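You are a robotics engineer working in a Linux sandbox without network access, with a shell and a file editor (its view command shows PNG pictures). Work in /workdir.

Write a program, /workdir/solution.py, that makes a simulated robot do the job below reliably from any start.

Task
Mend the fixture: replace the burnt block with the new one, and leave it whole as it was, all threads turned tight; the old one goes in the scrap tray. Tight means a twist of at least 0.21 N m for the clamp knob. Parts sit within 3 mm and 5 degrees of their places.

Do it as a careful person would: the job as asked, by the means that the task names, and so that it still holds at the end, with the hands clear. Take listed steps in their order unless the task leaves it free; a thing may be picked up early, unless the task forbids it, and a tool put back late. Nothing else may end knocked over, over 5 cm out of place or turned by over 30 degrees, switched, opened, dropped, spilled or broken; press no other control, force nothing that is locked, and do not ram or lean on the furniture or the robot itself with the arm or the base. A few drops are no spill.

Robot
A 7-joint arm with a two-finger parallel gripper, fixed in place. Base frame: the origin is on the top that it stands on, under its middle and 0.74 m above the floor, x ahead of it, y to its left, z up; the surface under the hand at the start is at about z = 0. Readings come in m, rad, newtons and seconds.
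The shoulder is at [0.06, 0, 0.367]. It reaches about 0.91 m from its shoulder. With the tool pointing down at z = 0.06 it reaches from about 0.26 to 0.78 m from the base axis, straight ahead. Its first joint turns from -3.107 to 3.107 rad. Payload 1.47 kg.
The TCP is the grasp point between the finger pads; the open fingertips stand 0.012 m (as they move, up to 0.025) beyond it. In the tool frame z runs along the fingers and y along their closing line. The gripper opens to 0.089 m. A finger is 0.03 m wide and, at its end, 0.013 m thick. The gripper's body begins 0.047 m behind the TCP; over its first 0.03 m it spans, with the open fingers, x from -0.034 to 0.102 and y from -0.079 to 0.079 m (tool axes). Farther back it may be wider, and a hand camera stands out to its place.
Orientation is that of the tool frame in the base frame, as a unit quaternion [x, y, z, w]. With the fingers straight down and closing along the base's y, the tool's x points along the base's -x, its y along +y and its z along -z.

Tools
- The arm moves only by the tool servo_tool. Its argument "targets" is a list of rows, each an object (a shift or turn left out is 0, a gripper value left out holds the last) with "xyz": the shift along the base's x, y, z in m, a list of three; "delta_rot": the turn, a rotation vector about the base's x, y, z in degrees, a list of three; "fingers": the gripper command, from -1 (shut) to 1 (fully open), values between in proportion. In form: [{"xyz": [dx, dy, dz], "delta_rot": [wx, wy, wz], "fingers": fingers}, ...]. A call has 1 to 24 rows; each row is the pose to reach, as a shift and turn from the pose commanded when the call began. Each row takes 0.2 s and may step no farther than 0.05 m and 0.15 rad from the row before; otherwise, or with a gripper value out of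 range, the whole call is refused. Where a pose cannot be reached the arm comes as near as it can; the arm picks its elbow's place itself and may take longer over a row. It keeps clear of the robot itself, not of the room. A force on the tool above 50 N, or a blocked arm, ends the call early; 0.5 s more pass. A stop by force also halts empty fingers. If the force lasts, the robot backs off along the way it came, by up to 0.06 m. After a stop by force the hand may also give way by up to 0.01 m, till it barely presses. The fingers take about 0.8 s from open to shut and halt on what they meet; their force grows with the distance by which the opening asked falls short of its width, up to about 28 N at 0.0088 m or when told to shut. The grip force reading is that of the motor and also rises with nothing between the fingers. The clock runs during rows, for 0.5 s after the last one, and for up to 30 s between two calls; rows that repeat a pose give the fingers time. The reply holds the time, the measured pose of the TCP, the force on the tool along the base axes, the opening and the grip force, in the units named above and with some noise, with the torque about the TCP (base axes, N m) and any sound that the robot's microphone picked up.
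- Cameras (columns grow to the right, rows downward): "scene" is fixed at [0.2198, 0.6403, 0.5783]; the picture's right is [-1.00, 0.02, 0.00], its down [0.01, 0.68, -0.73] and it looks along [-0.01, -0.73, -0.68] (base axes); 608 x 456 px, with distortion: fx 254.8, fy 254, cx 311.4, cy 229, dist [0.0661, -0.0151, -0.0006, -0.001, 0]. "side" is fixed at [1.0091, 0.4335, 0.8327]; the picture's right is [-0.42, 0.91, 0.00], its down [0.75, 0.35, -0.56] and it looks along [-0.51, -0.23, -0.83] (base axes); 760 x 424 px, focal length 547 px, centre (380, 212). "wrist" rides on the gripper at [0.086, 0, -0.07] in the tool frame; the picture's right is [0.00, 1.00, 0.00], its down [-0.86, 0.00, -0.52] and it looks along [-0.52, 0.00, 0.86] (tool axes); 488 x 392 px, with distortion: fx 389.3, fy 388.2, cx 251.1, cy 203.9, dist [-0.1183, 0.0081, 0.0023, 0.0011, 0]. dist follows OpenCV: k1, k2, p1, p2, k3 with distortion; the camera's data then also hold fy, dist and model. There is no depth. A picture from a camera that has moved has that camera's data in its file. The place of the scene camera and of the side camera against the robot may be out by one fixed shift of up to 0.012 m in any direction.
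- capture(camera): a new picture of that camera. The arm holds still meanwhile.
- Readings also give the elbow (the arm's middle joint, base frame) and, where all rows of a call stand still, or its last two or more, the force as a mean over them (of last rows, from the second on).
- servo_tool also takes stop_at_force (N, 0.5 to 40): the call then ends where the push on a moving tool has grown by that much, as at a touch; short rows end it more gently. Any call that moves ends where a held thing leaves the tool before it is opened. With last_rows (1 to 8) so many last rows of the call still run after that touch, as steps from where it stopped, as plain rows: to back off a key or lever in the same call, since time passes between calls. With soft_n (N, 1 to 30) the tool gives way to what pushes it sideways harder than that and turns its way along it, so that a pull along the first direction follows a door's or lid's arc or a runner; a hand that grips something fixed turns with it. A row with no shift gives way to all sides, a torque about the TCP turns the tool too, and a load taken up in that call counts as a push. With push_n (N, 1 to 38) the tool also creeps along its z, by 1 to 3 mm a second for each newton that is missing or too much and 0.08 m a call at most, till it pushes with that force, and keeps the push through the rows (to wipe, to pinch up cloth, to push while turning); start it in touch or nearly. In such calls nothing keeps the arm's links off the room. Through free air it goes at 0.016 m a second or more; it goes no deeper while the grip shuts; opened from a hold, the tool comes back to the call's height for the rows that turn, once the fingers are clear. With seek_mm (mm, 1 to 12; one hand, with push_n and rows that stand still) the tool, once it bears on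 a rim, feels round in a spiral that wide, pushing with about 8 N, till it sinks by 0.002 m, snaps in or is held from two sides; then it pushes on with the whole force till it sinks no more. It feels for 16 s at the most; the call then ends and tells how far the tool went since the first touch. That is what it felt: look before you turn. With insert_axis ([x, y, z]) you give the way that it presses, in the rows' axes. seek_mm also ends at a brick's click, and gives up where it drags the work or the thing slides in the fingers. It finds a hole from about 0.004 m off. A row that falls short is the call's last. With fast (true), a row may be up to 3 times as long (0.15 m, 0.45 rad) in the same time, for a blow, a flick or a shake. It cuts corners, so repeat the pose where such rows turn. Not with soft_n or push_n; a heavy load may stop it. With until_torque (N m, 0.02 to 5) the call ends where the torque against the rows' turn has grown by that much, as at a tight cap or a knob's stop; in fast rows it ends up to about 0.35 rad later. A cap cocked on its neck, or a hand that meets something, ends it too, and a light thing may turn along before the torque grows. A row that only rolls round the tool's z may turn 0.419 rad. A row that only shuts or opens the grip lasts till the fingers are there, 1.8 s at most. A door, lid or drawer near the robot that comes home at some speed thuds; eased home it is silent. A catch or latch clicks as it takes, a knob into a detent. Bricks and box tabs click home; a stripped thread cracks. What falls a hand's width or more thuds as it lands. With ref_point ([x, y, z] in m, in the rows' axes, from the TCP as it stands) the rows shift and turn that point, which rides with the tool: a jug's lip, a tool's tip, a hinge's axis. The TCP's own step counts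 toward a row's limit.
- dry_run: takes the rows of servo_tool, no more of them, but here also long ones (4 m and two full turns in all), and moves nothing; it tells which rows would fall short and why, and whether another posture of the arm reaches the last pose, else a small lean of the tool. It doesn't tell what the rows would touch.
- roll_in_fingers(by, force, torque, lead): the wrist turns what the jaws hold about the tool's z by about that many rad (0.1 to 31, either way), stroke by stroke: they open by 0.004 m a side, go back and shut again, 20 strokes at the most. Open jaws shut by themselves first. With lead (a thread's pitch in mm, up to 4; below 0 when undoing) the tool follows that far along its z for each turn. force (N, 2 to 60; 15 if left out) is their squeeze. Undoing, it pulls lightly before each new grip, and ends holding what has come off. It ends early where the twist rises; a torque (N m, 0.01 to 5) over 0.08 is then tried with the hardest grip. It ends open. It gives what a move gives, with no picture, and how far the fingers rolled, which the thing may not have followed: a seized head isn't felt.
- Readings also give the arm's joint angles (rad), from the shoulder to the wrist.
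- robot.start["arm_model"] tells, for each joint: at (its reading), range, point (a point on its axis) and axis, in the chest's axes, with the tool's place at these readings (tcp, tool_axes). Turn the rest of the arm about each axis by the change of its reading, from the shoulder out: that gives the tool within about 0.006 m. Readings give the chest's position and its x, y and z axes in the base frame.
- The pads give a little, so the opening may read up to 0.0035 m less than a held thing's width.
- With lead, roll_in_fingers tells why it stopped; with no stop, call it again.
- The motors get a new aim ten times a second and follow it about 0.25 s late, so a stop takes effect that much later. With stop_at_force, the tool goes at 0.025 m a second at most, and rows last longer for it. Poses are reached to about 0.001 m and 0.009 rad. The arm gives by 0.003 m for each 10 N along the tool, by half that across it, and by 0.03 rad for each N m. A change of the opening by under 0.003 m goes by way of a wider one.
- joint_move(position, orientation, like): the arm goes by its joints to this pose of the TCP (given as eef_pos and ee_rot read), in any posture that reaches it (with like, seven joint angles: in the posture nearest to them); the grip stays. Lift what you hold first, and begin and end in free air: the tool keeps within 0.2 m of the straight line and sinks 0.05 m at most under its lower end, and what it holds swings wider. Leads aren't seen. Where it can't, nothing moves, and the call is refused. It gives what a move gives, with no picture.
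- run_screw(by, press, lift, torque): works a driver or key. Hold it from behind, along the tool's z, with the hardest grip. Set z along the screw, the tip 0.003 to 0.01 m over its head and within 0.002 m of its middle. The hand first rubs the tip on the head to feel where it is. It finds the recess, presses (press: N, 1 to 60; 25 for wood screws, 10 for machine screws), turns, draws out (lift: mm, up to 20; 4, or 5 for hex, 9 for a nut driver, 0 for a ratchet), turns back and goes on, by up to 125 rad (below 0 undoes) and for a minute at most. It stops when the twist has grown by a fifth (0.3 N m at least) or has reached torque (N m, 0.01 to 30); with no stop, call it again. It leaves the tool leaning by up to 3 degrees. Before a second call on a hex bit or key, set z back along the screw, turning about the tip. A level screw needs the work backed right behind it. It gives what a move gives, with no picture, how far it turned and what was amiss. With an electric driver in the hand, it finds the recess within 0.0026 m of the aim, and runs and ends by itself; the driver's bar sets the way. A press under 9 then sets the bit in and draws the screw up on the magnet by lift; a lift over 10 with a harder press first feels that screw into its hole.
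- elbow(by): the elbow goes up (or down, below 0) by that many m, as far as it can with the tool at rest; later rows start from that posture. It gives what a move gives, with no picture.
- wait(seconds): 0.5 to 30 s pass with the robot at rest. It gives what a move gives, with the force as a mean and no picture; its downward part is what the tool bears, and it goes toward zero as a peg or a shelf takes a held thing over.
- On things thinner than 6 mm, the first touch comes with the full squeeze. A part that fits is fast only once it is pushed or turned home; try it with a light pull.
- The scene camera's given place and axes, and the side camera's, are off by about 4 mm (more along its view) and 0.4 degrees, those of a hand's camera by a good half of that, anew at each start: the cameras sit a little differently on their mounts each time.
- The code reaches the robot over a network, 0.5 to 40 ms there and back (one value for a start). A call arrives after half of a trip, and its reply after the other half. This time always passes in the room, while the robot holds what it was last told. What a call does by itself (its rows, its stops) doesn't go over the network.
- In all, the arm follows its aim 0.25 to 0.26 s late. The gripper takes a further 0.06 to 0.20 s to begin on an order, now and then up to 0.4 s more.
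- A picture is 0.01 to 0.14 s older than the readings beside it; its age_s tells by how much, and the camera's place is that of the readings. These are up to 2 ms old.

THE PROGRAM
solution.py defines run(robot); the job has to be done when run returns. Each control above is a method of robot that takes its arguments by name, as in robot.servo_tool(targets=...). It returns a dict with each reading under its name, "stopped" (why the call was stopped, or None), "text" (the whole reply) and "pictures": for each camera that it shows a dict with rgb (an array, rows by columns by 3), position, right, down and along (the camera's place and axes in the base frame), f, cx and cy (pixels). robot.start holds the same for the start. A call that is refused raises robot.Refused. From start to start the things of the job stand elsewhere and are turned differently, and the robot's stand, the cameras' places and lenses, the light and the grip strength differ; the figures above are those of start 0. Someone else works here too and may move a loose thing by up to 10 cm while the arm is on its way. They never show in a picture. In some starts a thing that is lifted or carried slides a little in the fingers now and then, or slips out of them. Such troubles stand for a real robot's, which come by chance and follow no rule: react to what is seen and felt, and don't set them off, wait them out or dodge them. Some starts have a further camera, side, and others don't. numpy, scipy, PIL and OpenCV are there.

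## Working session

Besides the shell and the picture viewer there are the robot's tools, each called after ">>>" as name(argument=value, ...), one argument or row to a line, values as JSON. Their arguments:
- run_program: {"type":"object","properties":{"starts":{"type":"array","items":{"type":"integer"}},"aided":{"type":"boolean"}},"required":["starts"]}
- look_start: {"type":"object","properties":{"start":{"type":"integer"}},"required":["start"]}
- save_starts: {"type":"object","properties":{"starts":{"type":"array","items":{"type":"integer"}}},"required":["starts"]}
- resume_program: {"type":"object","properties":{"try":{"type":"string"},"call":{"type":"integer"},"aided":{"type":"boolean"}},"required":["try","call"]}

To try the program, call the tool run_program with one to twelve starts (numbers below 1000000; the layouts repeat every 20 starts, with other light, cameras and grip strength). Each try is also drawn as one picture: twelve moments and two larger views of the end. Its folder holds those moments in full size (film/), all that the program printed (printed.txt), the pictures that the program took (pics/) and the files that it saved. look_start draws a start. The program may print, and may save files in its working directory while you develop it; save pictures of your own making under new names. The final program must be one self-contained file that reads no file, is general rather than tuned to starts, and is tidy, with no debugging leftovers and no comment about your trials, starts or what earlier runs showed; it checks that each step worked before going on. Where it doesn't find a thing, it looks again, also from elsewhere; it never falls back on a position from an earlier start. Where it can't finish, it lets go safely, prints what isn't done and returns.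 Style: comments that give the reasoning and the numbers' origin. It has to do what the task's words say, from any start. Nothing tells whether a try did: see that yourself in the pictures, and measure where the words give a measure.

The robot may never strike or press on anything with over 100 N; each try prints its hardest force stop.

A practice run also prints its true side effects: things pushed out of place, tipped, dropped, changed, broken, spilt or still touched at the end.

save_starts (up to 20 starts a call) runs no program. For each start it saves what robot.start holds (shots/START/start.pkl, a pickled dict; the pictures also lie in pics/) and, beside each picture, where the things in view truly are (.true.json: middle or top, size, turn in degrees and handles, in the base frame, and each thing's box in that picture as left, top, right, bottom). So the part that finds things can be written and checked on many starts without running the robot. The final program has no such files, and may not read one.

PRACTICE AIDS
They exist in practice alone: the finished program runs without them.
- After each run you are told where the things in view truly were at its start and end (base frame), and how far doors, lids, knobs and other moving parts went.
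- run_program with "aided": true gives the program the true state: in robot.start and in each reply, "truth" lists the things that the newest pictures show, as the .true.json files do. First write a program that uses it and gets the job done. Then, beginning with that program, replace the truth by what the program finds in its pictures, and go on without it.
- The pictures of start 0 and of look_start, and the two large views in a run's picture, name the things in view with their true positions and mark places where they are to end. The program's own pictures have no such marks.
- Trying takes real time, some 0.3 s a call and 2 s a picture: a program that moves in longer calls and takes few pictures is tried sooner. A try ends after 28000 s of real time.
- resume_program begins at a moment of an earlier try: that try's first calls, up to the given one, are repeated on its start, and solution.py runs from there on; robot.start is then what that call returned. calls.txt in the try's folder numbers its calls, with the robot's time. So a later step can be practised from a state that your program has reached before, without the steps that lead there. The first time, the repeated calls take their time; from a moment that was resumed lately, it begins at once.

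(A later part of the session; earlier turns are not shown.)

```bash
cd /workdir; sed -n 1500,1963p solution.py
```

```text
        outline = apply(T, thing.shape.points) * (1, 1, 0) + 2 * MM * UP
        return min(solid.distance(apply(inv(S), outline)).min()
                   for solid, S in self.solids([other for other in self.things if other is not thing]))

    def pick(self, thing, views, seats):
        """Grip the thing that the views have just shown, and lift it clear."""
        arm, shape = self.arm, thing.shape
        grip = self.choose_grip(thing, seats)
        if grip is None:
            return self.push_clear(thing)
        tool, width = grip
        depth = apply(inv(tool) @ thing.pose, shape.corners)[:, 2].min()
        arm.set_opening(width + 2 * PLAY)
        self.travel(backed_off(tool, fingertip(arm.opening) - depth + 12 * MM))
        # A last look from just above: it gives a second line of sight, and someone may have moved the thing.
        views = views + [self.look(thing)]
        T = fit_at_rest(shape, views, thing.pose)
        seen = likeness(shape, views, T) >= LIKELY
        if not seen:            # lines of sight can miss each other by 1 mm: then the close one counts
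            T = fit_pose(shape, views[-1:], thing.pose, LYING_FLAT)
            seen = likeness(shape, views[-1:], T) >= LIKELY and norm(T[:3, 3] - thing.pose[:3, 3]) < 3 * MM
        if thing.in_doubt('where it was', seen):
            raise Trouble(f'the {thing.name} is no longer as it was')
        T = T if seen else thing.pose
        if shape.is_round:      # the fit can't tell its turn about its own axis
            T = T @ level(0, 0, -heading(inv(thing.pose) @ T))
        tool, thing.pose = T @ inv(thing.pose) @ tool, T
        self.close_on(thing, tool, width)
        self.lift()

    def pushes(self, thing):
        """Ways to slide a thing with the shut fingers flat on one of its sides: (tool pose, run-up, shift)."""
        shape, T = thing.shape, thing.pose
        middle = apply(T, shape.middle)
        side = T[:3, np.abs(T[2, :2]).argmin()]         # the more level one of its x and y axes
        yaws = np.arctan2(side[1], side[0]) + np.arange(4) * np.pi / 2
        for yaw in yaws:
            ahead = level(0, 0, yaw)[:3, 0]
            tools = [pose(turn=aside * outward(middle)) @ leaning_out(middle, lean) @ pointing_down((0, 0, 0), turn)
                     for lean, aside in grid((0, 15, 30, -15), (0, 20, -20)) * DEG for turn in yaws]
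            for k, tool in enumerate(tools):
                tips = apply(tool, finger_points(0))
                tips = tips[tips[:, 2] < tips[:, 2].min() + 20 * MM]
                back = ((middle - apply(T, shape.corners)) @ ahead).max() + ((tips - tips.mean(0)) @ ahead).max()
                place = middle - tips.mean(0) - (back + 5 * MM) * ahead
                tools[k] = pose((*place[:2], shape.lowest(T) + 3 * MM - tips[:, 2].min())) @ tool
            tool = min(tools, key=lambda tool: self.effort(tool, 0))
            if self.effort(tool, 0) < np.inf:           # far off square, the fingers would slide along the side
                for aslant, length in grid((0, -10, 10), (25, 50, 80, 110, 140)):
                    yield tool, 5 * MM * ahead, level(0, 0, yaw + aslant * DEG)[:3, 0] * length * MM

    def push_clear(self, thing):
        """The fingers have no room round the thing: slide it over bare mat to where they have."""
        arm, shape, T = self.arm, thing.shape, thing.pose
        grips, pushes = distinct(makeshift_grips(shape, T)), list(self.pushes(thing))
        gap = min(self.distance_to_others(thing, T), 3 * MM) - 1 * MM

        def effort(tool, _, shift):
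            way = [pose(share * shift) for share in np.linspace(0, 1, 8)]
            if any(self.distance_to_others(thing, S @ T) < gap or self.effort(S @ tool, 0) == np.inf for S in way):
                return np.inf
            S = way[-1]
            bare = self.free[map_index(apply(S @ T, shape.points)[:, :2])].mean()
            return (min((cost + self.grip_effort(S @ grip, width) for grip, width, cost in grips), default=0)
                    + 15 * norm(shift) - 50 * min(self.distance_to_others(thing, S @ T), 0.04) - 10 * bare)

        thing.pose = None           # it is no obstacle to itself
        efforts = [effort(*push) for push in pushes]
        thing.pose = T
        if min(efforts, default=np.inf) == np.inf:
            raise Trouble(f'the fingers have no room at the {thing.name}')
        tool, run_up, shift = pushes[np.argmin(efforts)]
        arm.set_opening(0)
        self.travel(in_reach(raised(tool, 45 * MM)))
        if arm.feel_to(tool, 4) or arm.feel_to(pose(run_up + shift) @ tool, 10):
            self.failed.append(tool)
        thing.pose = pose((arm.tool - tool)[:3, 3] * (1, 1, 0) - run_up) @ T
        arm.feel_to(in_reach(pose(45 * MM * UP - run_up) @ arm.tool), 15)

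    def close_on(self, thing, tool, width):
        arm = self.arm
        above = arm.tool
        if arm.feel_to(tool, 4):        # a fingertip is on something: grip just over that
            arm.feel_to(backed_off(arm.tool, 1 * MM), 10)
        else:
            arm.settle(tool)
        if norm(arm.tool[:3, 3] - tool[:3, 3]) < 8 * MM:
            arm.set_opening(0)
            if abs(arm.opening - width) < 3.5 * MM:
                self.held, arm.grip, thing.shaky = thing, inv(arm.tool) @ thing.pose, False
                arm.grip[1, 3] -= apply(arm.grip, thing.shape.middle)[1]      # the fingers centre it
                return
            arm.set_opening(width + 2 * PLAY)
        self.failed.append(tool)
        arm.feel_to(above, 15)
        raise Trouble(f'the fingers did not get hold of the {thing.name}')

    def lift(self):
        """Straight up, gently in case it is caught, till the load is well clear of everything."""
        arm = self.arm
        by = next((by for by in np.arange(15, 90, 2) * MM if self.clearance([raised(arm.tool, by)])[0] > 12 * MM), 0.09)
        goal = in_reach(raised(arm.tool, by))
        stopped = arm.feel_to(goal, 15)
        if stopped and arm.opening > 8 * MM:
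            arm.do('wait', seconds=0.8)
        self.check_load()
        if stopped and goal[2, 3] - arm.tool[2, 3] > 5 * MM:
            thing = self.held
            self.let_go()
            raise Trouble(f'the {thing.name} is caught')

    def measure_grip(self, view):
        """See how the load sits in the fingers. The pads leave it free only to slide between them."""
        shape, arm = HELD_BLOCK if self.held.shape is BLOCK else self.held.shape, self.arm

        def fitted(grip, x, z, pitch, spread):
            T = fit_edges(shape, [view], lambda step: view.tool @ nudged(grip, step, shape.middle), spread,
                          start=np.array([x * MM, 0, z * MM, 0, pitch * DEG, 0]))
            return likeness(shape, [view], T), inv(view.tool) @ T

        def best_of(grip, slides, spread):
            return max((fitted(grip, *slide, spread) for slide in slides), key=lambda match: match[0])

        def bettered(match, grip, slides):
            slid = best_of(grip, slides, (8 * MM, 0.7 * MM, 8 * MM, 1.5 * DEG, 15 * DEG, 1.5 * DEG))
            return slid if slid[0] > match[0] + 0.08 else match

        # A chamfer is only 1.5 mm wide, so from a single start the fit could take one of its edges for the other.
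        tight = (1.5 * MM, 0.7 * MM, 1.5 * MM, 1 * DEG, 3 * DEG, 1.5 * DEG)
        best = unmoved = best_of(arm.grip, grid((0, -1, 1), (0, 1), (0,)), tight)
        if best[0] < SURE:
            best = bettered(best, arm.grip, grid((-6, 0, 6), (0, 6), (-20, 0, 20)))
        if best[0] < SURE and shape is PLATE:       # the fit may have caught on the wrong cross edges
            best = bettered(best, best[1], grid((-12, -6, 6, 12), (0,), (0,)))
        # In the hand's shade it shows fewer of its edges; but of many slides tried, one may fit as well by chance.
        seen = best[0] >= LIKELY - 0.1 * (best is unmoved)
        if seen:
            arm.grip = best[1]
        self.held.shaky = not seen or best is not unmoved
        return seen

    def let_go(self):
        """Open the fingers and draw them off the thing."""
        arm, thing = self.arm, self.held
        thing.pose, self.held = arm.tool @ arm.grip, None
        depth = apply(arm.grip, thing.shape.corners)[:, 2].min()
        arm.set_opening(arm.opening + 2 * PLAY)
        arm.feel_to(in_reach(backed_off(arm.tool, fingertip(arm.opening) - depth + 20 * MM)), 15)

    def set_down(self, spots, in_tray=False, sequel=lambda xy, yaw: 0):
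        """Lower the load at the best of these (xy, yaw, outward lean, cost) till it rests, and let go.
        sequel: what speaks against a spot when the thing is to be taken up again."""
        arm, shape = self.arm, self.held.shape

        def tool_at(xy, yaw, lean):
            T = leaning_out(np.r_[xy, 0], lean) @ level(0, 0, yaw) @ setting_down(shape, arm.grip)[0] @ arm.grip
            return raised(shape.resting(T, xy), in_tray * TRAY_FLOOR * MM) @ inv(arm.grip)

        def effort(spot):
            return self.effort(raised(tool_at(*spot), 3 * MM), arm.opening + 2 * PLAY, gap=0)

        least, best = np.inf, None
        for *spot, cost in sorted(spots, key=lambda spot: spot[-1]):
            if cost < least and (cost := cost + effort(spot)) < least and (cost := cost + sequel(*spot[:2])) < least:
                least, best = cost, spot
        if best is None:
            raise Trouble(f'there is no room to set the {self.held.name} down')
        self.travel(in_reach(raised(tool_at(*best), 15 * MM + in_tray * TRAY.size[2])))
        above, view = arm.tool, self.look(self.held)
        sure = self.measure_grip(view)
        if in_tray and view.share('mat', apply(self.tray.pose, TRAY_FACE)) > 0.1:
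            print('the scrap tray is no longer where it was')
            return self.park()          # to look for it with an empty hand
        tool = tool_at(*best)
        if norm(turn_between(above, tool)) > 8 * DEG and effort(best) > least + 0.5:
            raise Trouble(f'the {self.held.name} has turned in the fingers')
        arm.feel_to(raised(tool, above[2, 3] - tool[2, 3]), 6)
        arm.feel_to(raised(tool, -8 * MM), 4)
        self.check_load()
        if sure and arm.tool[2, 3] - tool[2, 3] > 8 * MM:       # the flattest thing on the bench is 10 mm high
            self.failed.append(raised(tool, 3 * MM))
            arm.feel_to(above, 15)
            raise Trouble(f'something lies where the {self.held.name} was to go')
        self.let_go()

    def park(self):
        """Set the load down on bare mat: near by, in easy reach, and with up to 5 cm of room round it."""
        arm, shape = self.arm, self.held.shape
        cells = np.insert(bench_cells(MAP_CELL), 2, 2 * MM, axis=2)
        room = (cv2.distanceTransform(self.free.astype(np.uint8), cv2.DIST_L2, 5) - 0.5) * MAP_CELL
        for solid, T in self.solids(self.things) + [(solid, np.eye(4)) for solid in STAND]:
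            room[self.free] = np.minimum(room[self.free], solid.distance(apply(inv(T), cells[self.free])))
        # If it will still lie toppled, the next grip has to lean: that needs mid reach, and the arm's plane.
        tool, quarters = setting_down(shape, arm.grip)
        toppled = quarters > 0
        some = np.s_[::5, ::5] if toppled else np.s_[::3, ::3]      # those places take longer to weigh
        places = cells[some][room[some] > 25 * MM][:, :2]
        far, way = norm(places - SHOULDER[:2], axis=1), unit(places - SHOULDER[:2])
        easy = (0.38, 0.48) if toppled else (0.32, 0.58)
        costs = 3 * norm(places - arm.tool[:2, 3], axis=1) + (10 + 10 * toppled) * np.abs(far - np.clip(far, *easy))
        costs += sum(2 * (norm(places - xy, axis=1) < 0.06) for xy in self.held.cramped)

        def fingertips(width):
            aside = width / 2 + PLAY + 13 * MM
            return grid((-15 * MM, 15 * MM), (-aside, aside), (fingertip(width),))

        # The fingers need room both to let it go, and to come for it again with the proper grip.
        fingers = apply(inv(arm.grip), fingertips(arm.opening))
        if not toppled and not shape.is_round:
            fingers = np.vstack([fingers, apply(proper_grip(shape), fingertips(shape.size[1]))])

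        def room_round(points):
            return room[map_index(places[:, None] + points[:, :2])].min(1)

        spots = []
        for turn in np.arange(-180, 180, 15) * DEG:
            yaw = heading(arm.tool) + np.pi + turn
            T = shape.resting(level(0, 0, yaw) @ tool @ arm.grip, np.zeros(2))
            askew = 1.5 * toppled * np.abs(way @ (np.sin(yaw), -np.cos(yaw)))
            left = np.minimum(room_round(apply(T, shape.points)), room_round(apply(T, fingers)) + 10 * MM)
            spots += [(xy, yaw, 0, cost + 0.2 * abs(turn) - 25 * min(gap, 0.05))
                      for xy, cost, gap in zip(places, costs + askew, left) if gap > 14 * MM and cost < 3 + 2 * toppled]
        self.set_down(spots, sequel=self.righting_effort(tool, quarters))

    def righting_effort(self, tool, quarters):
        """For a load that this tool orientation leaves toppled: a measure of how hard it is to right from a spot."""
        shape = self.held.shape
        lying = shape.resting(tool @ self.arm.grip, np.zeros(2))
        grips = [(T, width) for T, width, _ in distinct(makeshift_grips(shape, lying) if quarters else ())
                 if setting_down(shape, inv(T) @ lying, 3 * DEG)[1] < quarters]

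        def effort(xy, yaw):
            least = min((self.grip_effort(level(*xy, yaw) @ T, width) for T, width in grips), default=0)
            return np.clip(least - 1, 0, 4)         # the lean alone costs about 1

        return effort

    def scrap(self):
        """Lay the load on the floor of the scrap tray. Leaning outward, the fingers reach farther;
        leaning inward, they reach up to the robot's stand."""
        tray = self.tray.pose
        spots = [(apply(tray, offset)[:2], heading(tray) + k * np.pi / 2, lean, 20 * norm(offset) + abs(lean))
                 for offset in grid((-24, -12, 0, 12, 24), (-14, 0, 14), (0,)) * MM for k in range(4)
                 for lean in np.array([0, 6, 12, 18, 25, -6, -12, -18, -25]) * DEG]
        self.set_down(spots, in_tray=True)

    def fit(self, seats, stages):
        """Lower the load into the best of its seats. stages: the heights (mm) of its foot at which it engages."""
        arm, shape = self.arm, self.held.shape
        clear = (stages[0] + 12) * MM - seats[0][2, 3]

        def effort(k):
            if np.arccos(-np.clip(arm.grip[2, 2], -1, 1)) > 12 * DEG:
                return np.inf
            return seat_cost(shape, k) + self.effort(raised(seats[k] @ inv(arm.grip), clear))

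        k = min(range(len(seats)), key=effort)
        crosswise = abs(arm.opening - shape.size[1]) < 3.5 * MM and (shape.is_round or abs(arm.grip[1, 1]) > 0.9)
        if effort(k) == np.inf or not crosswise:
            return self.park()          # to take it again with a better grip
        self.travel(raised(seats[k] @ inv(arm.grip), clear))
        above = arm.tool
        if self.held.in_doubt('in the fingers', self.measure_grip(self.look(self.held))) or effort(k) == np.inf:
            return self.park()
        seated = seats[k] @ inv(arm.grip)
        tips = apply(seated, finger_points(arm.opening))[:, 2].min() - seats[k][2, 3]
        if tips < shape.tips - 4 * MM:
            return self.park()

        def short():
            self.check_load()
            return arm.tool[2, 3] - seated[2, 3]

        for stage in stages:
            goal = raised(seated, (stage + 2.5) * MM - seats[k][2, 3])
            if arm.feel_to(goal, 5):
                break
            arm.settle(goal, about=arm.grip[:3, 3])
        arm.feel_to(raised(seated, -3 * MM), 5)
        if short() > 2 * MM:
            arm.do('servo_tool', targets=[{}] * 2, push_n=8, seek_mm=3)
        # A part that is a little askew in the fingers meets the floor early, and drops home when it is let go.
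        if short() < 0.65 * (stages[-1] * MM - seats[k][2, 3]):
            return self.let_go()
        thing = self.held
        thing.misses += 1
        arm.feel_to(above, 15)
        self.check_load()
        if thing.misses % 2 == 0:       # this grip has failed twice
            self.park()
        raise Trouble(f'the {thing.name} did not go in')


# ---------------------------------------------------------------- the job

TIGHTEN_TO = 0.36       # N m; the task asks for 0.21, and a mean of eight readings is good to 0.04


class Job(Hands):

    def persist(self, step, tries=12):
        """Repeat a step till it says that it is done."""
        for _ in range(tries):
            try:
                if step():
                    return
            except Trouble as trouble:
                print(f'{trouble}; trying again')
        raise Stuck('it kept going wrong')

    def bring(self, thing, is_there, put, seats=()):
        """Move a thing till a fresh look shows it where it belongs."""
        def step():
            self.unwind(2.9 if self.held else 2)        # the joints end at 3.05 rad; a load goes high only if it must
            if not self.held:
                views = self.locate(thing)
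                if is_there(thing.pose):
                    return True
                if thing is self.knob and self.on_thread(thing.pose):
                    self.unscrew()
                else:
                    self.pick(thing, views, seats)
            if self.held:
                put()
            return False

        self.persist(step, 16)

    def put_aside(self, thing):
        self.bring(thing, lambda T: self.distance_to_others(thing, T) > 8 * MM, self.park)

    def in_tray(self, T):
        """Looks at the tray afresh; that is done now, as a load is never to be carried high."""
        self.locate(self.tray)
        offset = apply(inv(self.tray.pose) @ T, BURNT.corners)
        return (np.abs(offset[:, :2]) < TRAY.size[:2] / 2 + 2 * MM).all() and offset[:, 2].min() < 10 * MM

    @staticmethod
    def sits_at(T, seat):
        """Well within the task's 3 mm and 5 degrees; the blocks and the plate look alike when turned end for end."""
        return (norm(T[:2, 3] - seat[:2, 3]) < 2.5 * MM and abs(T[2, 3] - seat[2, 3]) < 2 * MM
                and tilt(T) < 3 * DEG and abs(wrapped(heading(T) - heading(seat), np.pi)) < 4.5 * DEG)

    def on_thread(self, T):
        on_axis = norm(T[:2, 3] - self.frame[:2, 3]) < 3.5 * MM and tilt(T) < 10 * DEG
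        return on_axis and T[2, 3] < (THREAD_START + 2.5) * MM

    def grip_knob(self, twist=0.0):
        """Put the open fingers round the knob, with the tool's axis on the stud's."""
        arm = self.arm
        tool = tool_pose(np.r_[self.frame[:2, 3], self.knob.pose[2, 3] + proper_grip(KNOB)[2, 3]], twist)
        arm.set_opening(KNOB.size[1] + 2 * PLAY)
        self.travel(raised(tool, 30 * MM))
        if arm.feel_to(tool, 5):
            arm.feel_to(raised(tool, 30 * MM), 15)
            raise Trouble('the fingers met something on their way round the knob')
        arm.settle(tool)

    def leave_knob(self):
        self.arm.set_opening(KNOB.size[1] + 2 * PLAY)
        self.arm.feel_to(raised(self.arm.tool, 35 * MM), 15)

    def unscrew(self):
        """One spell of undoing, about 2.5 turns; ends holding the knob if it has come off."""
        arm = self.arm
        self.grip_knob()
        start = arm.tool[2, 3]
        stopped = arm.do('roll_in_fingers', by=-31, lead=-PITCH, force=25)
        self.knob.pose = level(*self.frame[:2, 3], 0, min(self.knob.pose[2, 3] + arm.tool[2, 3] - start, STUD_TOP * MM))
        if stopped and abs(arm.opening - KNOB.size[1]) < 3.5 * MM:
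            arm.set_opening(0)
            self.held, arm.grip = self.knob, inv(proper_grip(KNOB))
            self.lift()
        else:
            self.leave_knob()

    def tighten(self):
        """One spell of doing the knob up; says whether it is now tight and down on the plate."""
        arm = self.arm
        self.put_knob_on()
        self.grip_knob()
        start = arm.tool[2, 3]
        stopped = arm.do('roll_in_fingers', by=31, lead=PITCH, torque=0.2, force=25)
        self.knob.pose = self.seat(max((self.knob.pose[2, 3] + arm.tool[2, 3] - start) / MM, KNOB_SEAT))
        self.leave_knob()
        if not stopped:
            return False
        self.locate(self.knob)
        if self.knob.pose[2, 3] > (KNOB_SEAT + 2.5) * MM:
            self.put_aside(self.knob)
            raise Trouble('the knob jammed before it was down')
        return self.turn_home()

    def turn_home(self):
        """The roll's own stop acts on single readings, which chatter by 0.1 N m: go on by their mean."""
        arm = self.arm
        self.grip_knob(-1.0)
        idle = []
        for _ in range(8):
            arm.do('wait', seconds=0.5)
            idle.append(arm.reply['wrist_torque'][2])
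        arm.set_opening(0)
        readings, turned_by = [0.0] * 8, 0
        while turned_by < 120 and np.mean(readings[-8:]) < TIGHTEN_TO:
            step = 3.0 if np.mean(readings[-3:]) < 0.15 else 1.25       # near the end a degree adds 0.015 N m
            if arm.do('servo_tool', targets=[{'delta_rot': [0, 0, -step]}]):
                break
            turned_by += step
            readings.append(arm.reply['wrist_torque'][2] - np.mean(idle))
        self.torque = np.mean(readings[-8:])
        self.leave_knob()
        return self.torque >= TIGHTEN_TO

    def put_knob_on(self):
        seats = [self.seat(THREAD_START) @ level(0, 0, k * 30 * DEG) for k in range(12)]
        self.bring(self.knob, self.on_thread, lambda: self.fit(seats, [STUD_TOP]), seats)

    def put_in_seat(self, thing, seat, stages):
        seats = [seat, seat @ level(0, 0, np.pi)]
        self.bring(thing, lambda T: self.sits_at(T, seat), lambda: self.fit(seats, stages), seats)

    def put_in_pocket(self, block, x):
        self.put_in_seat(block, self.seat(POCKET_FLOOR, x), [RIM_TOP])

    def put_plate_on(self):
        """It goes over the stud first, and then its recesses go over the blocks' tops."""
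        self.put_in_seat(self.plate, self.seat(PLATE_SEAT), [STUD_TOP, POCKET_FLOOR + 20])

    def steps(self):
        return [
            ('find the fixture, the new block and the tray', lambda: self.persist(lambda: self.survey() or True, 3)),
            ('take the knob off', lambda: self.put_aside(self.knob)),
            ('take the plate off', lambda: self.put_aside(self.plate)),
            ('scrap the burnt block', lambda: self.bring(self.burnt, self.in_tray, self.scrap)),
            ('fit the new block', lambda: self.put_in_pocket(self.new, self.pocket)),
            ('check the other block', lambda: self.put_in_pocket(self.sound, -self.pocket)),
            ('put the plate on', self.put_plate_on),
            ('put the knob on and tighten it', lambda: self.persist(self.tighten)),
        ]

    def withdraw(self):
        """Leave nothing in the hand, and the hand clear."""
        for _ in range(3):
            with contextlib.suppress(Trouble):
                if self.held:
                    self.park()
        with contextlib.suppress(Trouble):
            if self.held:               # no bare mat can be reached: set it down on whatever is below
                self.arm.feel_to(raised(self.arm.tool, -self.arm.tool[2, 3]), 4)
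                self.let_go()
            self.rise()


def run(robot):
    job = Job(robot)
    steps = job.steps()
    try:
        while steps:
            steps[0][1]()
            print('done:', steps.pop(0)[0])
        print(f'The fixture is mended; the knob took {job.torque:.2f} N m.')
    except Exception as reason:         # Stuck, or anything unforeseen: either way the hand must still let go
        print(f'Stopped: {reason}. Not done: {", ".join(name for name, _ in steps)}.')
    job.withdraw()
```

>>> run_program(
  starts=[1160,1161,1162,1163,1164,1165,1166,1167,1168,1169],
  aided=false,
)

```text
start 1160: the program ran to its end; ended at 712 s after 291 calls; force stops 0; side effects: none; picture: runs/065_start1160/film.png
truly, at the start (base frame, m): block middle [0.572, 0.15, 0.026], turned -180.0 degrees; block middle [0.756, 0.249, 0.01], turned -113.0 degrees; guide plate middle [0.52, 0.15, 0.036], turned -180.0 degrees; clamp knob middle [0.52, 0.15, 0.057], turned -180.0 degrees; burnt block middle [0.468, 0.15, 0.026], turned -180.0 degrees; scrap top [0.251, 0.218, 0.004], turned -174.0 degrees; scrap tray middle [0.251, 0.218, 0.014], turned -174.0 degrees
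truly, at the end (base frame, m): block middle [0.572, 0.15, 0.026], turned 180.0 degrees; block middle [0.468, 0.15, 0.026], turned 180.0 degrees; guide plate middle [0.52, 0.149, 0.036], turned 180.0 degrees; clamp knob middle [0.52, 0.15, 0.057], turned 86.0 degrees; burnt block middle [0.251, 0.218, 0.014], turned -173.0 degrees; scrap top [0.251, 0.218, 0.004], turned -174.0 degrees; fixture leaflet middle [0.517, -0.14, 0.133], turned 171.0 degrees; exchange stand middle [0.738, 0.086, 0.005], turned -160.0 degrees
done: find the fixture, the new block and the tray
done: take the knob off
done: take the plate off
done: scrap the burnt block
done: fit the new block
done: check the other block
done: put the plate on
done: put the knob on and tighten it
The fixture is mended; the knob took 0.38 N m.

start 1161: the program ran to its end; ended at 675 s after 258 calls; force stops 0; side effects: none; picture: runs/065_start1161/film.png
truly, at the start (base frame, m): block middle [0.25, 0.428, 0.026], turned 90.0 degrees; block middle [0.278, 0.273, 0.013], turned 7.0 degrees; guide plate middle [0.25, 0.48, 0.036], turned 90.0 degrees; clamp knob middle [0.25, 0.48, 0.057], turned 90.0 degrees; burnt block middle [0.25, 0.532, 0.026], turned 90.0 degrees; scrap top [0.24, 0.752, 0.004], turned 103.0 degrees; fixture leaflet middle [-0.019, 0.557, 0.133], turned 99.0 degrees; exchange stand middle [0.339, 0.253, 0.005], turned 90.0 degrees; scrap tray middle [0.24, 0.752, 0.014], turned 103.0 degrees
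truly, at the end (base frame, m): block middle [0.25, 0.428, 0.026], turned 90.0 degrees; block middle [0.251, 0.532, 0.026], turned 90.0 degrees; guide plate middle [0.25, 0.481, 0.036], turned 89.0 degrees; clamp knob middle [0.25, 0.48, 0.057], turned -17.0 degrees; burnt block middle [0.243, 0.754, 0.014], turned 103.0 degrees; scrap top [0.24, 0.752, 0.004], turned 103.0 degrees; fixture leaflet middle [-0.019, 0.557, 0.133], turned 99.0 degrees; exchange stand middle [0.339, 0.253, 0.005], turned 90.0 degrees
done: find the fixture, the new block and the tray
done: take the knob off
done: take the plate off
done: scrap the burnt block
done: fit the new block
done: check the other block
done: put the plate on
done: put the knob on and tighten it
The fixture is mended; the knob took 0.36 N m.

start 1162: the program ran to its end; ended at 680 s after 269 calls; force stops 0; side effects: none; picture: runs/065_start1162/film.png
truly, at the start (base frame, m): block middle [0.572, 0.25, 0.026], turned -180.0 degrees; block middle [0.537, 0.164, 0.01], turned 9.0 degrees; guide plate middle [0.52, 0.25, 0.036], turned -180.0 degrees; clamp knob middle [0.52, 0.25, 0.057], turned -180.0 degrees; burnt block middle [0.468, 0.25, 0.026], turned -180.0 degrees; scrap top [0.297, 0.347, 0.004], turned -159.0 degrees; fixture leaflet middle [0.596, -0.011, 0.133], turned 173.0 degrees
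truly, at the end (base frame, m): block middle [0.572, 0.25, 0.026], turned 180.0 degrees; block middle [0.468, 0.25, 0.026], turned 0.0 degrees; guide plate middle [0.521, 0.25, 0.036], turned 179.0 degrees; clamp knob middle [0.52, 0.25, 0.057], turned 79.0 degrees; burnt block middle [0.298, 0.348, 0.014], turned -159.0 degrees; scrap top [0.297, 0.347, 0.004], turned -159.0 degrees; fixture leaflet middle [0.596, -0.011, 0.133], turned 173.0 degrees; exchange stand middle [0.732, 0.196, 0.005], turned 147.0 degrees; scrap tray middle [0.297, 0.347, 0.014], turned -159.0 degrees
done: find the fixture, the new block and the tray
done: take the knob off
done: take the plate off
done: scrap the burnt block
done: fit the new block
done: check the other block
done: put the plate on
done: put the knob on and tighten it
The fixture is mended; the knob took 0.39 N m.

start 1163: the program ran to its end; ended at 645 s after 250 calls; force stops 0; side effects: none; picture: runs/065_start1163/film.png
truly, at the start (base frame, m): block middle [0.2, 0.378, 0.026], turned 90.0 degrees; block middle [0.316, 0.388, 0.01], turned -76.0 degrees; guide plate middle [0.2, 0.43, 0.036], turned 90.0 degrees; clamp knob middle [0.2, 0.43, 0.057], turned 90.0 degrees; burnt block middle [0.2, 0.482, 0.026], turned 90.0 degrees; scrap top [0.21, 0.735, 0.004], turned 89.0 degrees; exchange stand middle [0.146, 0.219, 0.005], turned 81.0 degrees
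truly, at the end (base frame, m): block middle [0.2, 0.378, 0.026], turned 90.0 degrees; block middle [0.201, 0.482, 0.026], turned -90.0 degrees; guide plate middle [0.2, 0.431, 0.036], turned 89.0 degrees; clamp knob middle [0.2, 0.43, 0.057], turned -1.0 degrees; burnt block middle [0.209, 0.731, 0.014], turned 87.0 degrees; scrap top [0.21, 0.735, 0.004], turned 89.0 degrees; exchange stand middle [0.146, 0.219, 0.005], turned 81.0 degrees; fixture leaflet middle [-0.144, 0.486, 0.133], turned 93.0 degrees
done: find the fixture, the new block and the tray
done: take the knob off
done: take the plate off
done: scrap the burnt block
done: fit the new block
done: check the other block
done: put the plate on
done: put the knob on and tighten it
The fixture is mended; the knob took 0.38 N m.

start 1164: the program ran to its end; ended at 691 s after 271 calls; force stops 0; side effects: none; picture: runs/065_start1164/film.png
truly, at the start (base frame, m): block middle [0.25, 0.428, 0.026], turned 90.0 degrees; block middle [0.277, 0.143, 0.01], turned -31.0 degrees; guide plate middle [0.25, 0.48, 0.036], turned 90.0 degrees; clamp knob middle [0.25, 0.48, 0.057], turned 90.0 degrees; burnt block middle [0.25, 0.532, 0.026], turned 90.0 degrees; scrap top [0.245, 0.716, 0.004], turned 82.0 degrees
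truly, at the end (base frame, m): block middle [0.25, 0.428, 0.026], turned 90.0 degrees; block middle [0.251, 0.532, 0.026], turned 90.0 degrees; guide plate middle [0.25, 0.48, 0.036], turned 89.0 degrees; clamp knob middle [0.25, 0.48, 0.057], turned -17.0 degrees; burnt block middle [0.246, 0.713, 0.014], turned 80.0 degrees; scrap top [0.245, 0.716, 0.004], turned 82.0 degrees; fixture leaflet middle [-0.05, 0.426, 0.133], turned 108.0 degrees; exchange stand middle [0.176, 0.301, 0.005], turned 110.0 degrees; scrap tray middle [0.245, 0.716, 0.014], turned 82.0 degrees
done: find the fixture, the new block and the tray
done: take the knob off
done: take the plate off
done: scrap the burnt block
done: fit the new block
done: check the other block
done: put the plate on
done: put the knob on and tighten it
The fixture is mended; the knob took 0.37 N m.

start 1165: the program ran to its end; ended at 699 s after 283 calls; force stops 0; side effects: none; picture: runs/065_start1165/film.png
truly, at the start (base frame, m): block middle [0.2, -0.522, 0.026], turned 90.0 degrees; block middle [0.215, -0.662, 0.01], turned -8.0 degrees; guide plate middle [0.2, -0.47, 0.036], turned 90.0 degrees; clamp knob middle [0.2, -0.47, 0.057], turned 90.0 degrees; burnt block middle [0.2, -0.418, 0.026], turned 90.0 degrees; scrap top [0.1, -0.209, 0.004], turned 55.0 degrees; scrap tray middle [0.1, -0.209, 0.014], turned 55.0 degrees
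truly, at the end (base frame, m): block middle [0.2, -0.522, 0.026], turned 90.0 degrees; block middle [0.2, -0.418, 0.026], turned 90.0 degrees; guide plate middle [0.201, -0.47, 0.036], turned 90.0 degrees; clamp knob middle [0.2, -0.47, 0.057], turned 8.0 degrees; burnt block middle [0.102, -0.21, 0.014], turned 55.0 degrees; scrap top [0.1, -0.209, 0.004], turned 55.0 degrees; fixture leaflet middle [-0.04, -0.586, 0.133], turned 87.0 degrees
done: find the fixture, the new block and the tray
done: take the knob off
done: take the plate off
done: scrap the burnt block
done: fit the new block
done: check the other block
done: put the plate on
done: put the knob on and tighten it
The fixture is mended; the knob took 0.36 N m.

start 1166: the program ran to its end; ended at 757 s after 305 calls; force stops 0; side effects: none; picture: runs/065_start1166/film.png
truly, at the start (base frame, m): block middle [0.522, 0.2, 0.026], turned -180.0 degrees; block middle [0.74, -0.007, 0.01], turned -166.0 degrees; guide plate middle [0.47, 0.2, 0.036], turned -180.0 degrees; clamp knob middle [0.47, 0.2, 0.057], turned -180.0 degrees; burnt block middle [0.418, 0.2, 0.026], turned -180.0 degrees; scrap top [0.279, 0.227, 0.004], turned -177.0 degrees; scrap tray middle [0.279, 0.227, 0.014], turned -177.0 degrees
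truly, at the end (base frame, m): block middle [0.522, 0.2, 0.026], turned 180.0 degrees; block middle [0.418, 0.2, 0.026], turned 180.0 degrees; guide plate middle [0.471, 0.2, 0.036], turned 179.0 degrees; clamp knob middle [0.47, 0.2, 0.057], turned 89.0 degrees; burnt block middle [0.278, 0.227, 0.014], turned -177.0 degrees; scrap top [0.279, 0.227, 0.004], turned -177.0 degrees; fixture leaflet middle [0.442, -0.022, 0.133], turned 176.0 degrees; scrap tray middle [0.279, 0.227, 0.014], turned -177.0 degrees; exchange stand middle [0.732, 0.228, 0.005], turned 176.0 degrees
done: find the fixture, the new block and the tray
done: take the knob off
done: take the plate off
done: scrap the burnt block
done: fit the new block
done: check the other block
done: put the plate on
done: put the knob on and tighten it
The fixture is mended; the knob took 0.37 N m.

start 1167: the program ran to its end; ended at 715 s after 295 calls; force stops 0; side effects: none; picture: runs/065_start1167/film.png
truly, at the start (base frame, m): block middle [0.25, -0.572, 0.026], turned 90.0 degrees; block middle [0.2, -0.7, 0.01], turned 27.0 degrees; guide plate middle [0.25, -0.52, 0.036], turned 90.0 degrees; clamp knob middle [0.25, -0.52, 0.057], turned 90.0 degrees; burnt block middle [0.25, -0.468, 0.026], turned 90.0 degrees; scrap top [0.263, -0.324, 0.004], turned 101.0 degrees; fixture leaflet middle [-0.068, -0.465, 0.133], turned 80.0 degrees
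truly, at the end (base frame, m): block middle [0.25, -0.572, 0.026], turned 90.0 degrees; block middle [0.25, -0.468, 0.026], turned -90.0 degrees; guide plate middle [0.249, -0.52, 0.036], turned 90.0 degrees; clamp knob middle [0.25, -0.52, 0.057], turned -1.0 degrees; burnt block middle [0.263, -0.325, 0.014], turned 101.0 degrees; scrap top [0.263, -0.324, 0.004], turned 101.0 degrees; scrap tray middle [0.263, -0.324, 0.014], turned 101.0 degrees; exchange stand middle [0.317, -0.705, 0.005], turned 63.0 degrees; fixture leaflet middle [-0.068, -0.465, 0.133], turned 80.0 degrees
done: find the fixture, the new block and the tray
done: take the knob off
done: take the plate off
done: scrap the burnt block
done: fit the new block
done: check the other block
the guide plate is no longer as it was; trying again
done: put the plate on
done: put the knob on and tighten it
The fixture is mended; the knob took 0.36 N m.

start 1168: the program ran to its end; ended at 721 s after 260 calls; force stops 0; side effects: none; picture: runs/065_start1168/film.png
truly, at the start (base frame, m): block middle [0.428, -0.25, 0.026], turned 0.0 degrees; block middle [0.239, -0.3, 0.014], turned 94.0 degrees; guide plate middle [0.48, -0.25, 0.036], turned 0.0 degrees; clamp knob middle [0.48, -0.25, 0.057], turned 0.0 degrees; burnt block middle [0.532, -0.25, 0.026], turned 0.0 degrees; scrap top [0.708, -0.207, 0.004], turned 16.0 degrees; fixture leaflet middle [0.608, 0.074, 0.133], turned -11.0 degrees
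truly, at the end (base frame, m): block middle [0.428, -0.25, 0.026], turned 0.0 degrees; block middle [0.532, -0.251, 0.026], turned 180.0 degrees; guide plate middle [0.479, -0.251, 0.036], turned 0.0 degrees; clamp knob middle [0.48, -0.25, 0.057], turned -102.0 degrees; burnt block middle [0.707, -0.209, 0.014], turned 17.0 degrees; scrap top [0.708, -0.207, 0.004], turned 16.0 degrees; exchange stand middle [0.29, -0.313, 0.005], turned 8.0 degrees; scrap tray middle [0.708, -0.207, 0.014], turned 16.0 degrees; fixture leaflet middle [0.608, 0.074, 0.133], turned -11.0 degrees
done: find the fixture, the new block and the tray
done: take the knob off
done: take the plate off
done: scrap the burnt block
done: fit the new block
done: check the other block
done: put the plate on
done: put the knob on and tighten it
The fixture is mended; the knob took 0.36 N m.

start 1169: the program ran to its end; ended at 753 s after 283 calls; force stops 0; side effects: none; picture: runs/065_start1169/film.png
truly, at the start (base frame, m): block middle [0.2, 0.378, 0.026], turned 90.0 degrees; block middle [0.336, 0.221, 0.01], turned 113.0 degrees; guide plate middle [0.2, 0.43, 0.036], turned 90.0 degrees; clamp knob middle [0.2, 0.43, 0.057], turned 90.0 degrees; burnt block middle [0.2, 0.482, 0.026], turned 90.0 degrees; scrap top [0.232, 0.679, 0.004], turned 120.0 degrees; fixture leaflet middle [-0.034, 0.546, 0.133], turned 96.0 degrees; exchange stand middle [0.069, 0.196, 0.005], turned 66.0 degrees
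truly, at the end (base frame, m): block middle [0.2, 0.378, 0.026], turned 90.0 degrees; block middle [0.2, 0.482, 0.026], turned 90.0 degrees; guide plate middle [0.2, 0.429, 0.036], turned 89.0 degrees; clamp knob middle [0.2, 0.43, 0.057], turned 29.0 degrees; burnt block middle [0.232, 0.677, 0.014], turned 120.0 degrees; scrap top [0.232, 0.679, 0.004], turned 120.0 degrees; fixture leaflet middle [-0.034, 0.546, 0.133], turned 96.0 degrees; scrap tray middle [0.232, 0.679, 0.014], turned 120.0 degrees
done: find the fixture, the new block and the tray
done: take the knob off
done: take the plate off
done: scrap the burnt block
done: fit the new block
done: check the other block
done: put the plate on
the knob is no longer as it was; trying again
done: put the knob on and tighten it
The fixture is mended; the knob took 0.36 N m.
```

>>> run_program(
  starts=[1170,1171,1172,1173,1174,1175,1176,1177,1178,1179],
  aided=false,
)

```text
start 1170: the program ran to its end; ended at 672 s after 248 calls; force stops 0; side effects: none; picture: runs/066_start1170/film.png
truly, at the start (base frame, m): block middle [0.409, 0.197, 0.026], turned 45.0 degrees; block middle [0.282, 0.056, 0.01], turned -119.0 degrees; guide plate middle [0.445, 0.233, 0.036], turned 45.0 degrees; clamp knob middle [0.445, 0.233, 0.057], turned 45.0 degrees; burnt block middle [0.482, 0.27, 0.026], turned 45.0 degrees; scrap top [0.67, 0.339, 0.004], turned 72.0 degrees; fixture leaflet middle [0.352, 0.521, 0.133], turned 63.0 degrees; exchange stand middle [0.2, 0.144, 0.005], turned 22.0 degrees; scrap tray middle [0.67, 0.339, 0.014], turned 72.0 degrees
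truly, at the end (base frame, m): block middle [0.409, 0.197, 0.026], turned 45.0 degrees; block middle [0.483, 0.27, 0.026], turned -135.0 degrees; guide plate middle [0.446, 0.233, 0.036], turned 45.0 degrees; clamp knob middle [0.445, 0.233, 0.057], turned -68.0 degrees; burnt block middle [0.672, 0.339, 0.014], turned 72.0 degrees; scrap top [0.67, 0.339, 0.004], turned 72.0 degrees; fixture leaflet middle [0.352, 0.521, 0.133], turned 63.0 degrees; scrap tray middle [0.67, 0.339, 0.014], turned 72.0 degrees
done: find the fixture, the new block and the tray
done: take the knob off
done: take the plate off
done: scrap the burnt block
done: fit the new block
done: check the other block
done: put the plate on
done: put the knob on and tighten it
The fixture is mended; the knob took 0.37 N m.

start 1171: the program ran to its end; ended at 655 s after 234 calls; force stops 0; side effects: none; picture: runs/066_start1171/film.png
truly, at the start (base frame, m): block middle [0.472, 0.25, 0.026], turned -180.0 degrees; block middle [0.667, 0.131, 0.01], turned 39.0 degrees; guide plate middle [0.42, 0.25, 0.036], turned -180.0 degrees; clamp knob middle [0.42, 0.25, 0.057], turned -180.0 degrees; burnt block middle [0.368, 0.25, 0.026], turned -180.0 degrees; scrap top [0.16, 0.29, 0.004], turned 160.0 degrees; exchange stand middle [0.585, 0.132, 0.005], turned -177.0 degrees; scrap tray middle [0.16, 0.29, 0.014], turned 160.0 degrees; fixture leaflet middle [0.449, -0.062, 0.133], turned -171.0 degrees
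truly, at the end (base frame, m): block middle [0.472, 0.25, 0.026], turned 180.0 degrees; block middle [0.368, 0.25, 0.026], turned 0.0 degrees; guide plate middle [0.419, 0.249, 0.036], turned 180.0 degrees; clamp knob middle [0.42, 0.25, 0.057], turned 102.0 degrees; burnt block middle [0.161, 0.292, 0.014], turned -109.0 degrees; scrap top [0.16, 0.29, 0.004], turned 160.0 degrees; exchange stand middle [0.585, 0.132, 0.005], turned -177.0 degrees; fixture leaflet middle [0.449, -0.062, 0.133], turned -171.0 degrees; scrap tray middle [0.16, 0.29, 0.014], turned 160.0 degrees
done: find the fixture, the new block and the tray
done: take the knob off
done: take the plate off
done: scrap the burnt block
done: fit the new block
done: check the other block
done: put the plate on
done: put the knob on and tighten it
The fixture is mended; the knob took 0.38 N m.

start 1172: the program ran to its end; ended at 666 s after 250 calls; force stops 0; side effects: none; picture: runs/066_start1172/film.png
truly, at the start (base frame, m): block middle [0.409, 0.126, 0.026], turned 45.0 degrees; block middle [0.384, 0.237, 0.01], turned -157.0 degrees; guide plate middle [0.445, 0.163, 0.036], turned 45.0 degrees; clamp knob middle [0.445, 0.163, 0.057], turned 45.0 degrees; burnt block middle [0.482, 0.199, 0.026], turned 45.0 degrees; scrap top [0.652, 0.392, 0.004], turned 47.0 degrees
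truly, at the end (base frame, m): block middle [0.409, 0.126, 0.026], turned 45.0 degrees; block middle [0.482, 0.2, 0.026], turned -135.0 degrees; guide plate middle [0.445, 0.163, 0.036], turned 45.0 degrees; clamp knob middle [0.445, 0.163, 0.057], turned -50.0 degrees; burnt block middle [0.648, 0.391, 0.014], turned 46.0 degrees; scrap top [0.652, 0.392, 0.004], turned 47.0 degrees; fixture leaflet middle [0.325, 0.441, 0.133], turned 48.0 degrees; exchange stand middle [0.227, 0.135, 0.005], turned 47.0 degrees
done: find the fixture, the new block and the tray
done: take the knob off
done: take the plate off
done: scrap the burnt block
done: fit the new block
done: check the other block
done: put the plate on
done: put the knob on and tighten it
The fixture is mended; the knob took 0.36 N m.

start 1173: the program ran to its end; ended at 691 s after 260 calls; force stops 0; side effects: none; picture: runs/066_start1173/film.png
truly, at the start (base frame, m): block middle [0.522, 0.25, 0.026], turned -180.0 degrees; block middle [0.694, 0.338, 0.01], turned 112.0 degrees; guide plate middle [0.47, 0.25, 0.036], turned -180.0 degrees; clamp knob middle [0.47, 0.25, 0.057], turned -180.0 degrees; burnt block middle [0.418, 0.25, 0.026], turned -180.0 degrees; scrap top [0.183, 0.269, 0.004], turned 170.0 degrees; fixture leaflet middle [0.472, -0.068, 0.133], turned 176.0 degrees; scrap tray middle [0.183, 0.269, 0.014], turned 170.0 degrees; exchange stand middle [0.658, 0.217, 0.005], turned -168.0 degrees
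truly, at the end (base frame, m): block middle [0.522, 0.25, 0.026], turned 179.0 degrees; block middle [0.418, 0.25, 0.026], turned 180.0 degrees; guide plate middle [0.47, 0.25, 0.036], turned 179.0 degrees; clamp knob middle [0.47, 0.25, 0.057], turned 113.0 degrees; burnt block middle [0.179, 0.266, 0.014], turned -100.0 degrees; scrap top [0.183, 0.269, 0.004], turned 170.0 degrees; exchange stand middle [0.658, 0.217, 0.005], turned -168.0 degrees; fixture leaflet middle [0.472, -0.068, 0.133], turned 176.0 degrees
done: find the fixture, the new block and the tray
done: take the knob off
done: take the plate off
done: scrap the burnt block
done: fit the new block
done: check the other block
done: put the plate on
done: put the knob on and tighten it
The fixture is mended; the knob took 0.36 N m.

start 1174: the program ran to its end; ended at 687 s after 279 calls; force stops 0; side effects: none; picture: runs/066_start1174/film.png
truly, at the start (base frame, m): block middle [0.25, -0.572, 0.026], turned 90.0 degrees; block middle [0.259, -0.728, 0.01], turned 26.0 degrees; guide plate middle [0.25, -0.52, 0.036], turned 90.0 degrees; clamp knob middle [0.25, -0.52, 0.057], turned 90.0 degrees; burnt block middle [0.25, -0.468, 0.026], turned 90.0 degrees; scrap top [0.274, -0.263, 0.004], turned 74.0 degrees; scrap tray middle [0.274, -0.263, 0.014], turned 74.0 degrees
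truly, at the end (base frame, m): block middle [0.25, -0.572, 0.026], turned 90.0 degrees; block middle [0.25, -0.468, 0.026], turned 89.0 degrees; guide plate middle [0.249, -0.52, 0.036], turned 89.0 degrees; clamp knob middle [0.25, -0.52, 0.057], turned -30.0 degrees; burnt block middle [0.272, -0.263, 0.014], turned 75.0 degrees; scrap top [0.274, -0.263, 0.004], turned 74.0 degrees; exchange stand middle [0.138, -0.636, 0.005], turned 82.0 degrees; fixture leaflet middle [-0.076, -0.503, 0.133], turned 79.0 degrees; scrap tray middle [0.274, -0.263, 0.014], turned 74.0 degrees
done: find the fixture, the new block and the tray
done: take the knob off
done: take the plate off
done: scrap the burnt block
done: fit the new block
done: check the other block
done: put the plate on
done: put the knob on and tighten it
The fixture is mended; the knob took 0.37 N m.

start 1175: the program ran to its end; ended at 708 s after 256 calls; force stops 0; side effects: none; picture: runs/066_start1175/film.png
truly, at the start (base frame, m): block middle [0.409, 0.197, 0.026], turned 45.0 degrees; block middle [0.505, 0.058, 0.01], turned 44.0 degrees; guide plate middle [0.445, 0.233, 0.036], turned 45.0 degrees; clamp knob middle [0.445, 0.233, 0.057], turned 45.0 degrees; burnt block middle [0.482, 0.27, 0.026], turned 45.0 degrees; scrap top [0.653, 0.365, 0.004], turned 19.0 degrees
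truly, at the end (base frame, m): block middle [0.408, 0.196, 0.026], turned 45.0 degrees; block middle [0.482, 0.27, 0.026], turned 45.0 degrees; guide plate middle [0.445, 0.233, 0.036], turned 44.0 degrees; clamp knob middle [0.445, 0.233, 0.057], turned -41.0 degrees; burnt block middle [0.652, 0.365, 0.014], turned 20.0 degrees; scrap top [0.653, 0.365, 0.004], turned 19.0 degrees; fixture leaflet middle [0.326, 0.505, 0.133], turned 45.0 degrees; scrap tray middle [0.653, 0.365, 0.014], turned 19.0 degrees; exchange stand middle [0.187, 0.206, 0.005], turned 48.0 degrees
done: find the fixture, the new block and the tray
done: take the knob off
done: take the plate off
done: scrap the burnt block
the new block is no longer as it was; trying again
done: fit the new block
done: check the other block
done: put the plate on
done: put the knob on and tighten it
The fixture is mended; the knob took 0.36 N m.

start 1176: the program ran to its end; ended at 663 s after 245 calls; force stops 0; side effects: none; picture: runs/066_start1176/film.png
truly, at the start (base frame, m): block middle [0.428, -0.25, 0.026], turned 0.0 degrees; block middle [0.297, -0.206, 0.01], turned -3.0 degrees; guide plate middle [0.48, -0.25, 0.036], turned 0.0 degrees; clamp knob middle [0.48, -0.25, 0.057], turned 0.0 degrees; burnt block middle [0.532, -0.25, 0.026], turned 0.0 degrees; scrap top [0.685, -0.294, 0.004], turned -1.0 degrees; exchange stand middle [0.195, -0.237, 0.005], turned -32.0 degrees; fixture leaflet middle [0.578, 0.094, 0.133], turned 1.0 degrees; scrap tray middle [0.685, -0.294, 0.014], turned -1.0 degrees
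truly, at the end (base frame, m): block middle [0.428, -0.25, 0.026], turned 0.0 degrees; block middle [0.532, -0.25, 0.026], turned 0.0 degrees; guide plate middle [0.479, -0.25, 0.036], turned -1.0 degrees; clamp knob middle [0.48, -0.25, 0.057], turned -71.0 degrees; burnt block middle [0.685, -0.294, 0.014], turned -1.0 degrees; scrap top [0.685, -0.294, 0.004], turned -1.0 degrees; scrap tray middle [0.685, -0.294, 0.014], turned -1.0 degrees
done: find the fixture, the new block and the tray
done: take the knob off
done: take the plate off
done: scrap the burnt block
done: fit the new block
done: check the other block
done: put the plate on
done: put the knob on and tighten it
The fixture is mended; the knob took 0.37 N m.

start 1177: the program ran to its end; ended at 696 s after 261 calls; force stops 0; side effects: none; picture: runs/066_start1177/film.png
truly, at the start (base frame, m): block middle [0.25, -0.572, 0.026], turned 90.0 degrees; block middle [0.197, -0.681, 0.01], turned 81.0 degrees; guide plate middle [0.25, -0.52, 0.036], turned 90.0 degrees; clamp knob middle [0.25, -0.52, 0.057], turned 90.0 degrees; burnt block middle [0.25, -0.468, 0.026], turned 90.0 degrees; scrap top [0.292, -0.233, 0.004], turned 95.0 degrees; scrap tray middle [0.292, -0.233, 0.014], turned 95.0 degrees; fixture leaflet middle [-0.058, -0.556, 0.133], turned 73.0 degrees
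truly, at the end (base frame, m): block middle [0.25, -0.572, 0.026], turned 90.0 degrees; block middle [0.25, -0.468, 0.026], turned 90.0 degrees; guide plate middle [0.25, -0.519, 0.036], turned 89.0 degrees; clamp knob middle [0.25, -0.52, 0.057], turned 4.0 degrees; burnt block middle [0.291, -0.234, 0.014], turned 95.0 degrees; scrap top [0.292, -0.233, 0.004], turned 95.0 degrees; fixture leaflet middle [-0.058, -0.556, 0.133], turned 73.0 degrees; exchange stand middle [0.266, -0.775, 0.005], turned 85.0 degrees
done: find the fixture, the new block and the tray
done: take the knob off
done: take the plate off
done: scrap the burnt block
done: fit the new block
done: check the other block
done: put the plate on
done: put the knob on and tighten it
The fixture is mended; the knob took 0.37 N m.

start 1178: the program ran to its end; ended at 698 s after 269 calls; force stops 0; side effects: none; picture: runs/066_start1178/film.png
truly, at the start (base frame, m): block middle [0.572, 0.25, 0.026], turned -180.0 degrees; block middle [0.483, 0.143, 0.01], turned -111.0 degrees; guide plate middle [0.52, 0.25, 0.036], turned -180.0 degrees; clamp knob middle [0.52, 0.25, 0.057], turned -180.0 degrees; burnt block middle [0.468, 0.25, 0.026], turned -180.0 degrees; scrap top [0.332, 0.209, 0.004], turned -168.0 degrees; scrap tray middle [0.332, 0.209, 0.014], turned -168.0 degrees
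truly, at the end (base frame, m): block middle [0.572, 0.25, 0.026], turned 180.0 degrees; block middle [0.468, 0.25, 0.026], turned 180.0 degrees; guide plate middle [0.52, 0.25, 0.036], turned 179.0 degrees; clamp knob middle [0.52, 0.25, 0.057], turned 88.0 degrees; burnt block middle [0.331, 0.207, 0.014], turned -168.0 degrees; scrap top [0.332, 0.209, 0.004], turned -168.0 degrees; fixture leaflet middle [0.518, -0.012, 0.133], turned 179.0 degrees; scrap tray middle [0.332, 0.209, 0.014], turned -168.0 degrees; exchange stand middle [0.731, 0.266, 0.005], turned 151.0 degrees
done: find the fixture, the new block and the tray
done: take the knob off
done: take the plate off
done: scrap the burnt block
done: fit the new block
done: check the other block
done: put the plate on
done: put the knob on and tighten it
The fixture is mended; the knob took 0.37 N m.

start 1179: the program ran to its end; ended at 738 s after 292 calls; force stops 0; side effects: none; picture: runs/066_start1179/film.png
truly, at the start (base frame, m): block middle [0.378, 0.1, 0.026], turned 0.0 degrees; block middle [0.197, 0.269, 0.01], turned 161.0 degrees; guide plate middle [0.43, 0.1, 0.036], turned 0.0 degrees; clamp knob middle [0.43, 0.1, 0.057], turned 0.0 degrees; burnt block middle [0.482, 0.1, 0.026], turned 0.0 degrees; scrap top [0.712, 0.132, 0.004], turned -16.0 degrees; scrap tray middle [0.712, 0.132, 0.014], turned -16.0 degrees
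truly, at the end (base frame, m): block middle [0.378, 0.1, 0.026], turned 0.0 degrees; block middle [0.482, 0.1, 0.026], turned -1.0 degrees; guide plate middle [0.43, 0.1, 0.036], turned -1.0 degrees; clamp knob middle [0.43, 0.1, 0.057], turned -87.0 degrees; burnt block middle [0.711, 0.134, 0.014], turned -16.0 degrees; scrap top [0.712, 0.132, 0.004], turned -16.0 degrees; fixture leaflet middle [0.485, 0.362, 0.133], turned -8.0 degrees; exchange stand middle [0.213, 0.115, 0.005], turned -2.0 degrees
done: find the fixture, the new block and the tray
done: take the knob off
done: take the plate off
done: scrap the burnt block
done: fit the new block
done: check the other block
done: put the plate on
done: put the knob on and tighten it
The fixture is mended; the knob took 0.37 N m.
```

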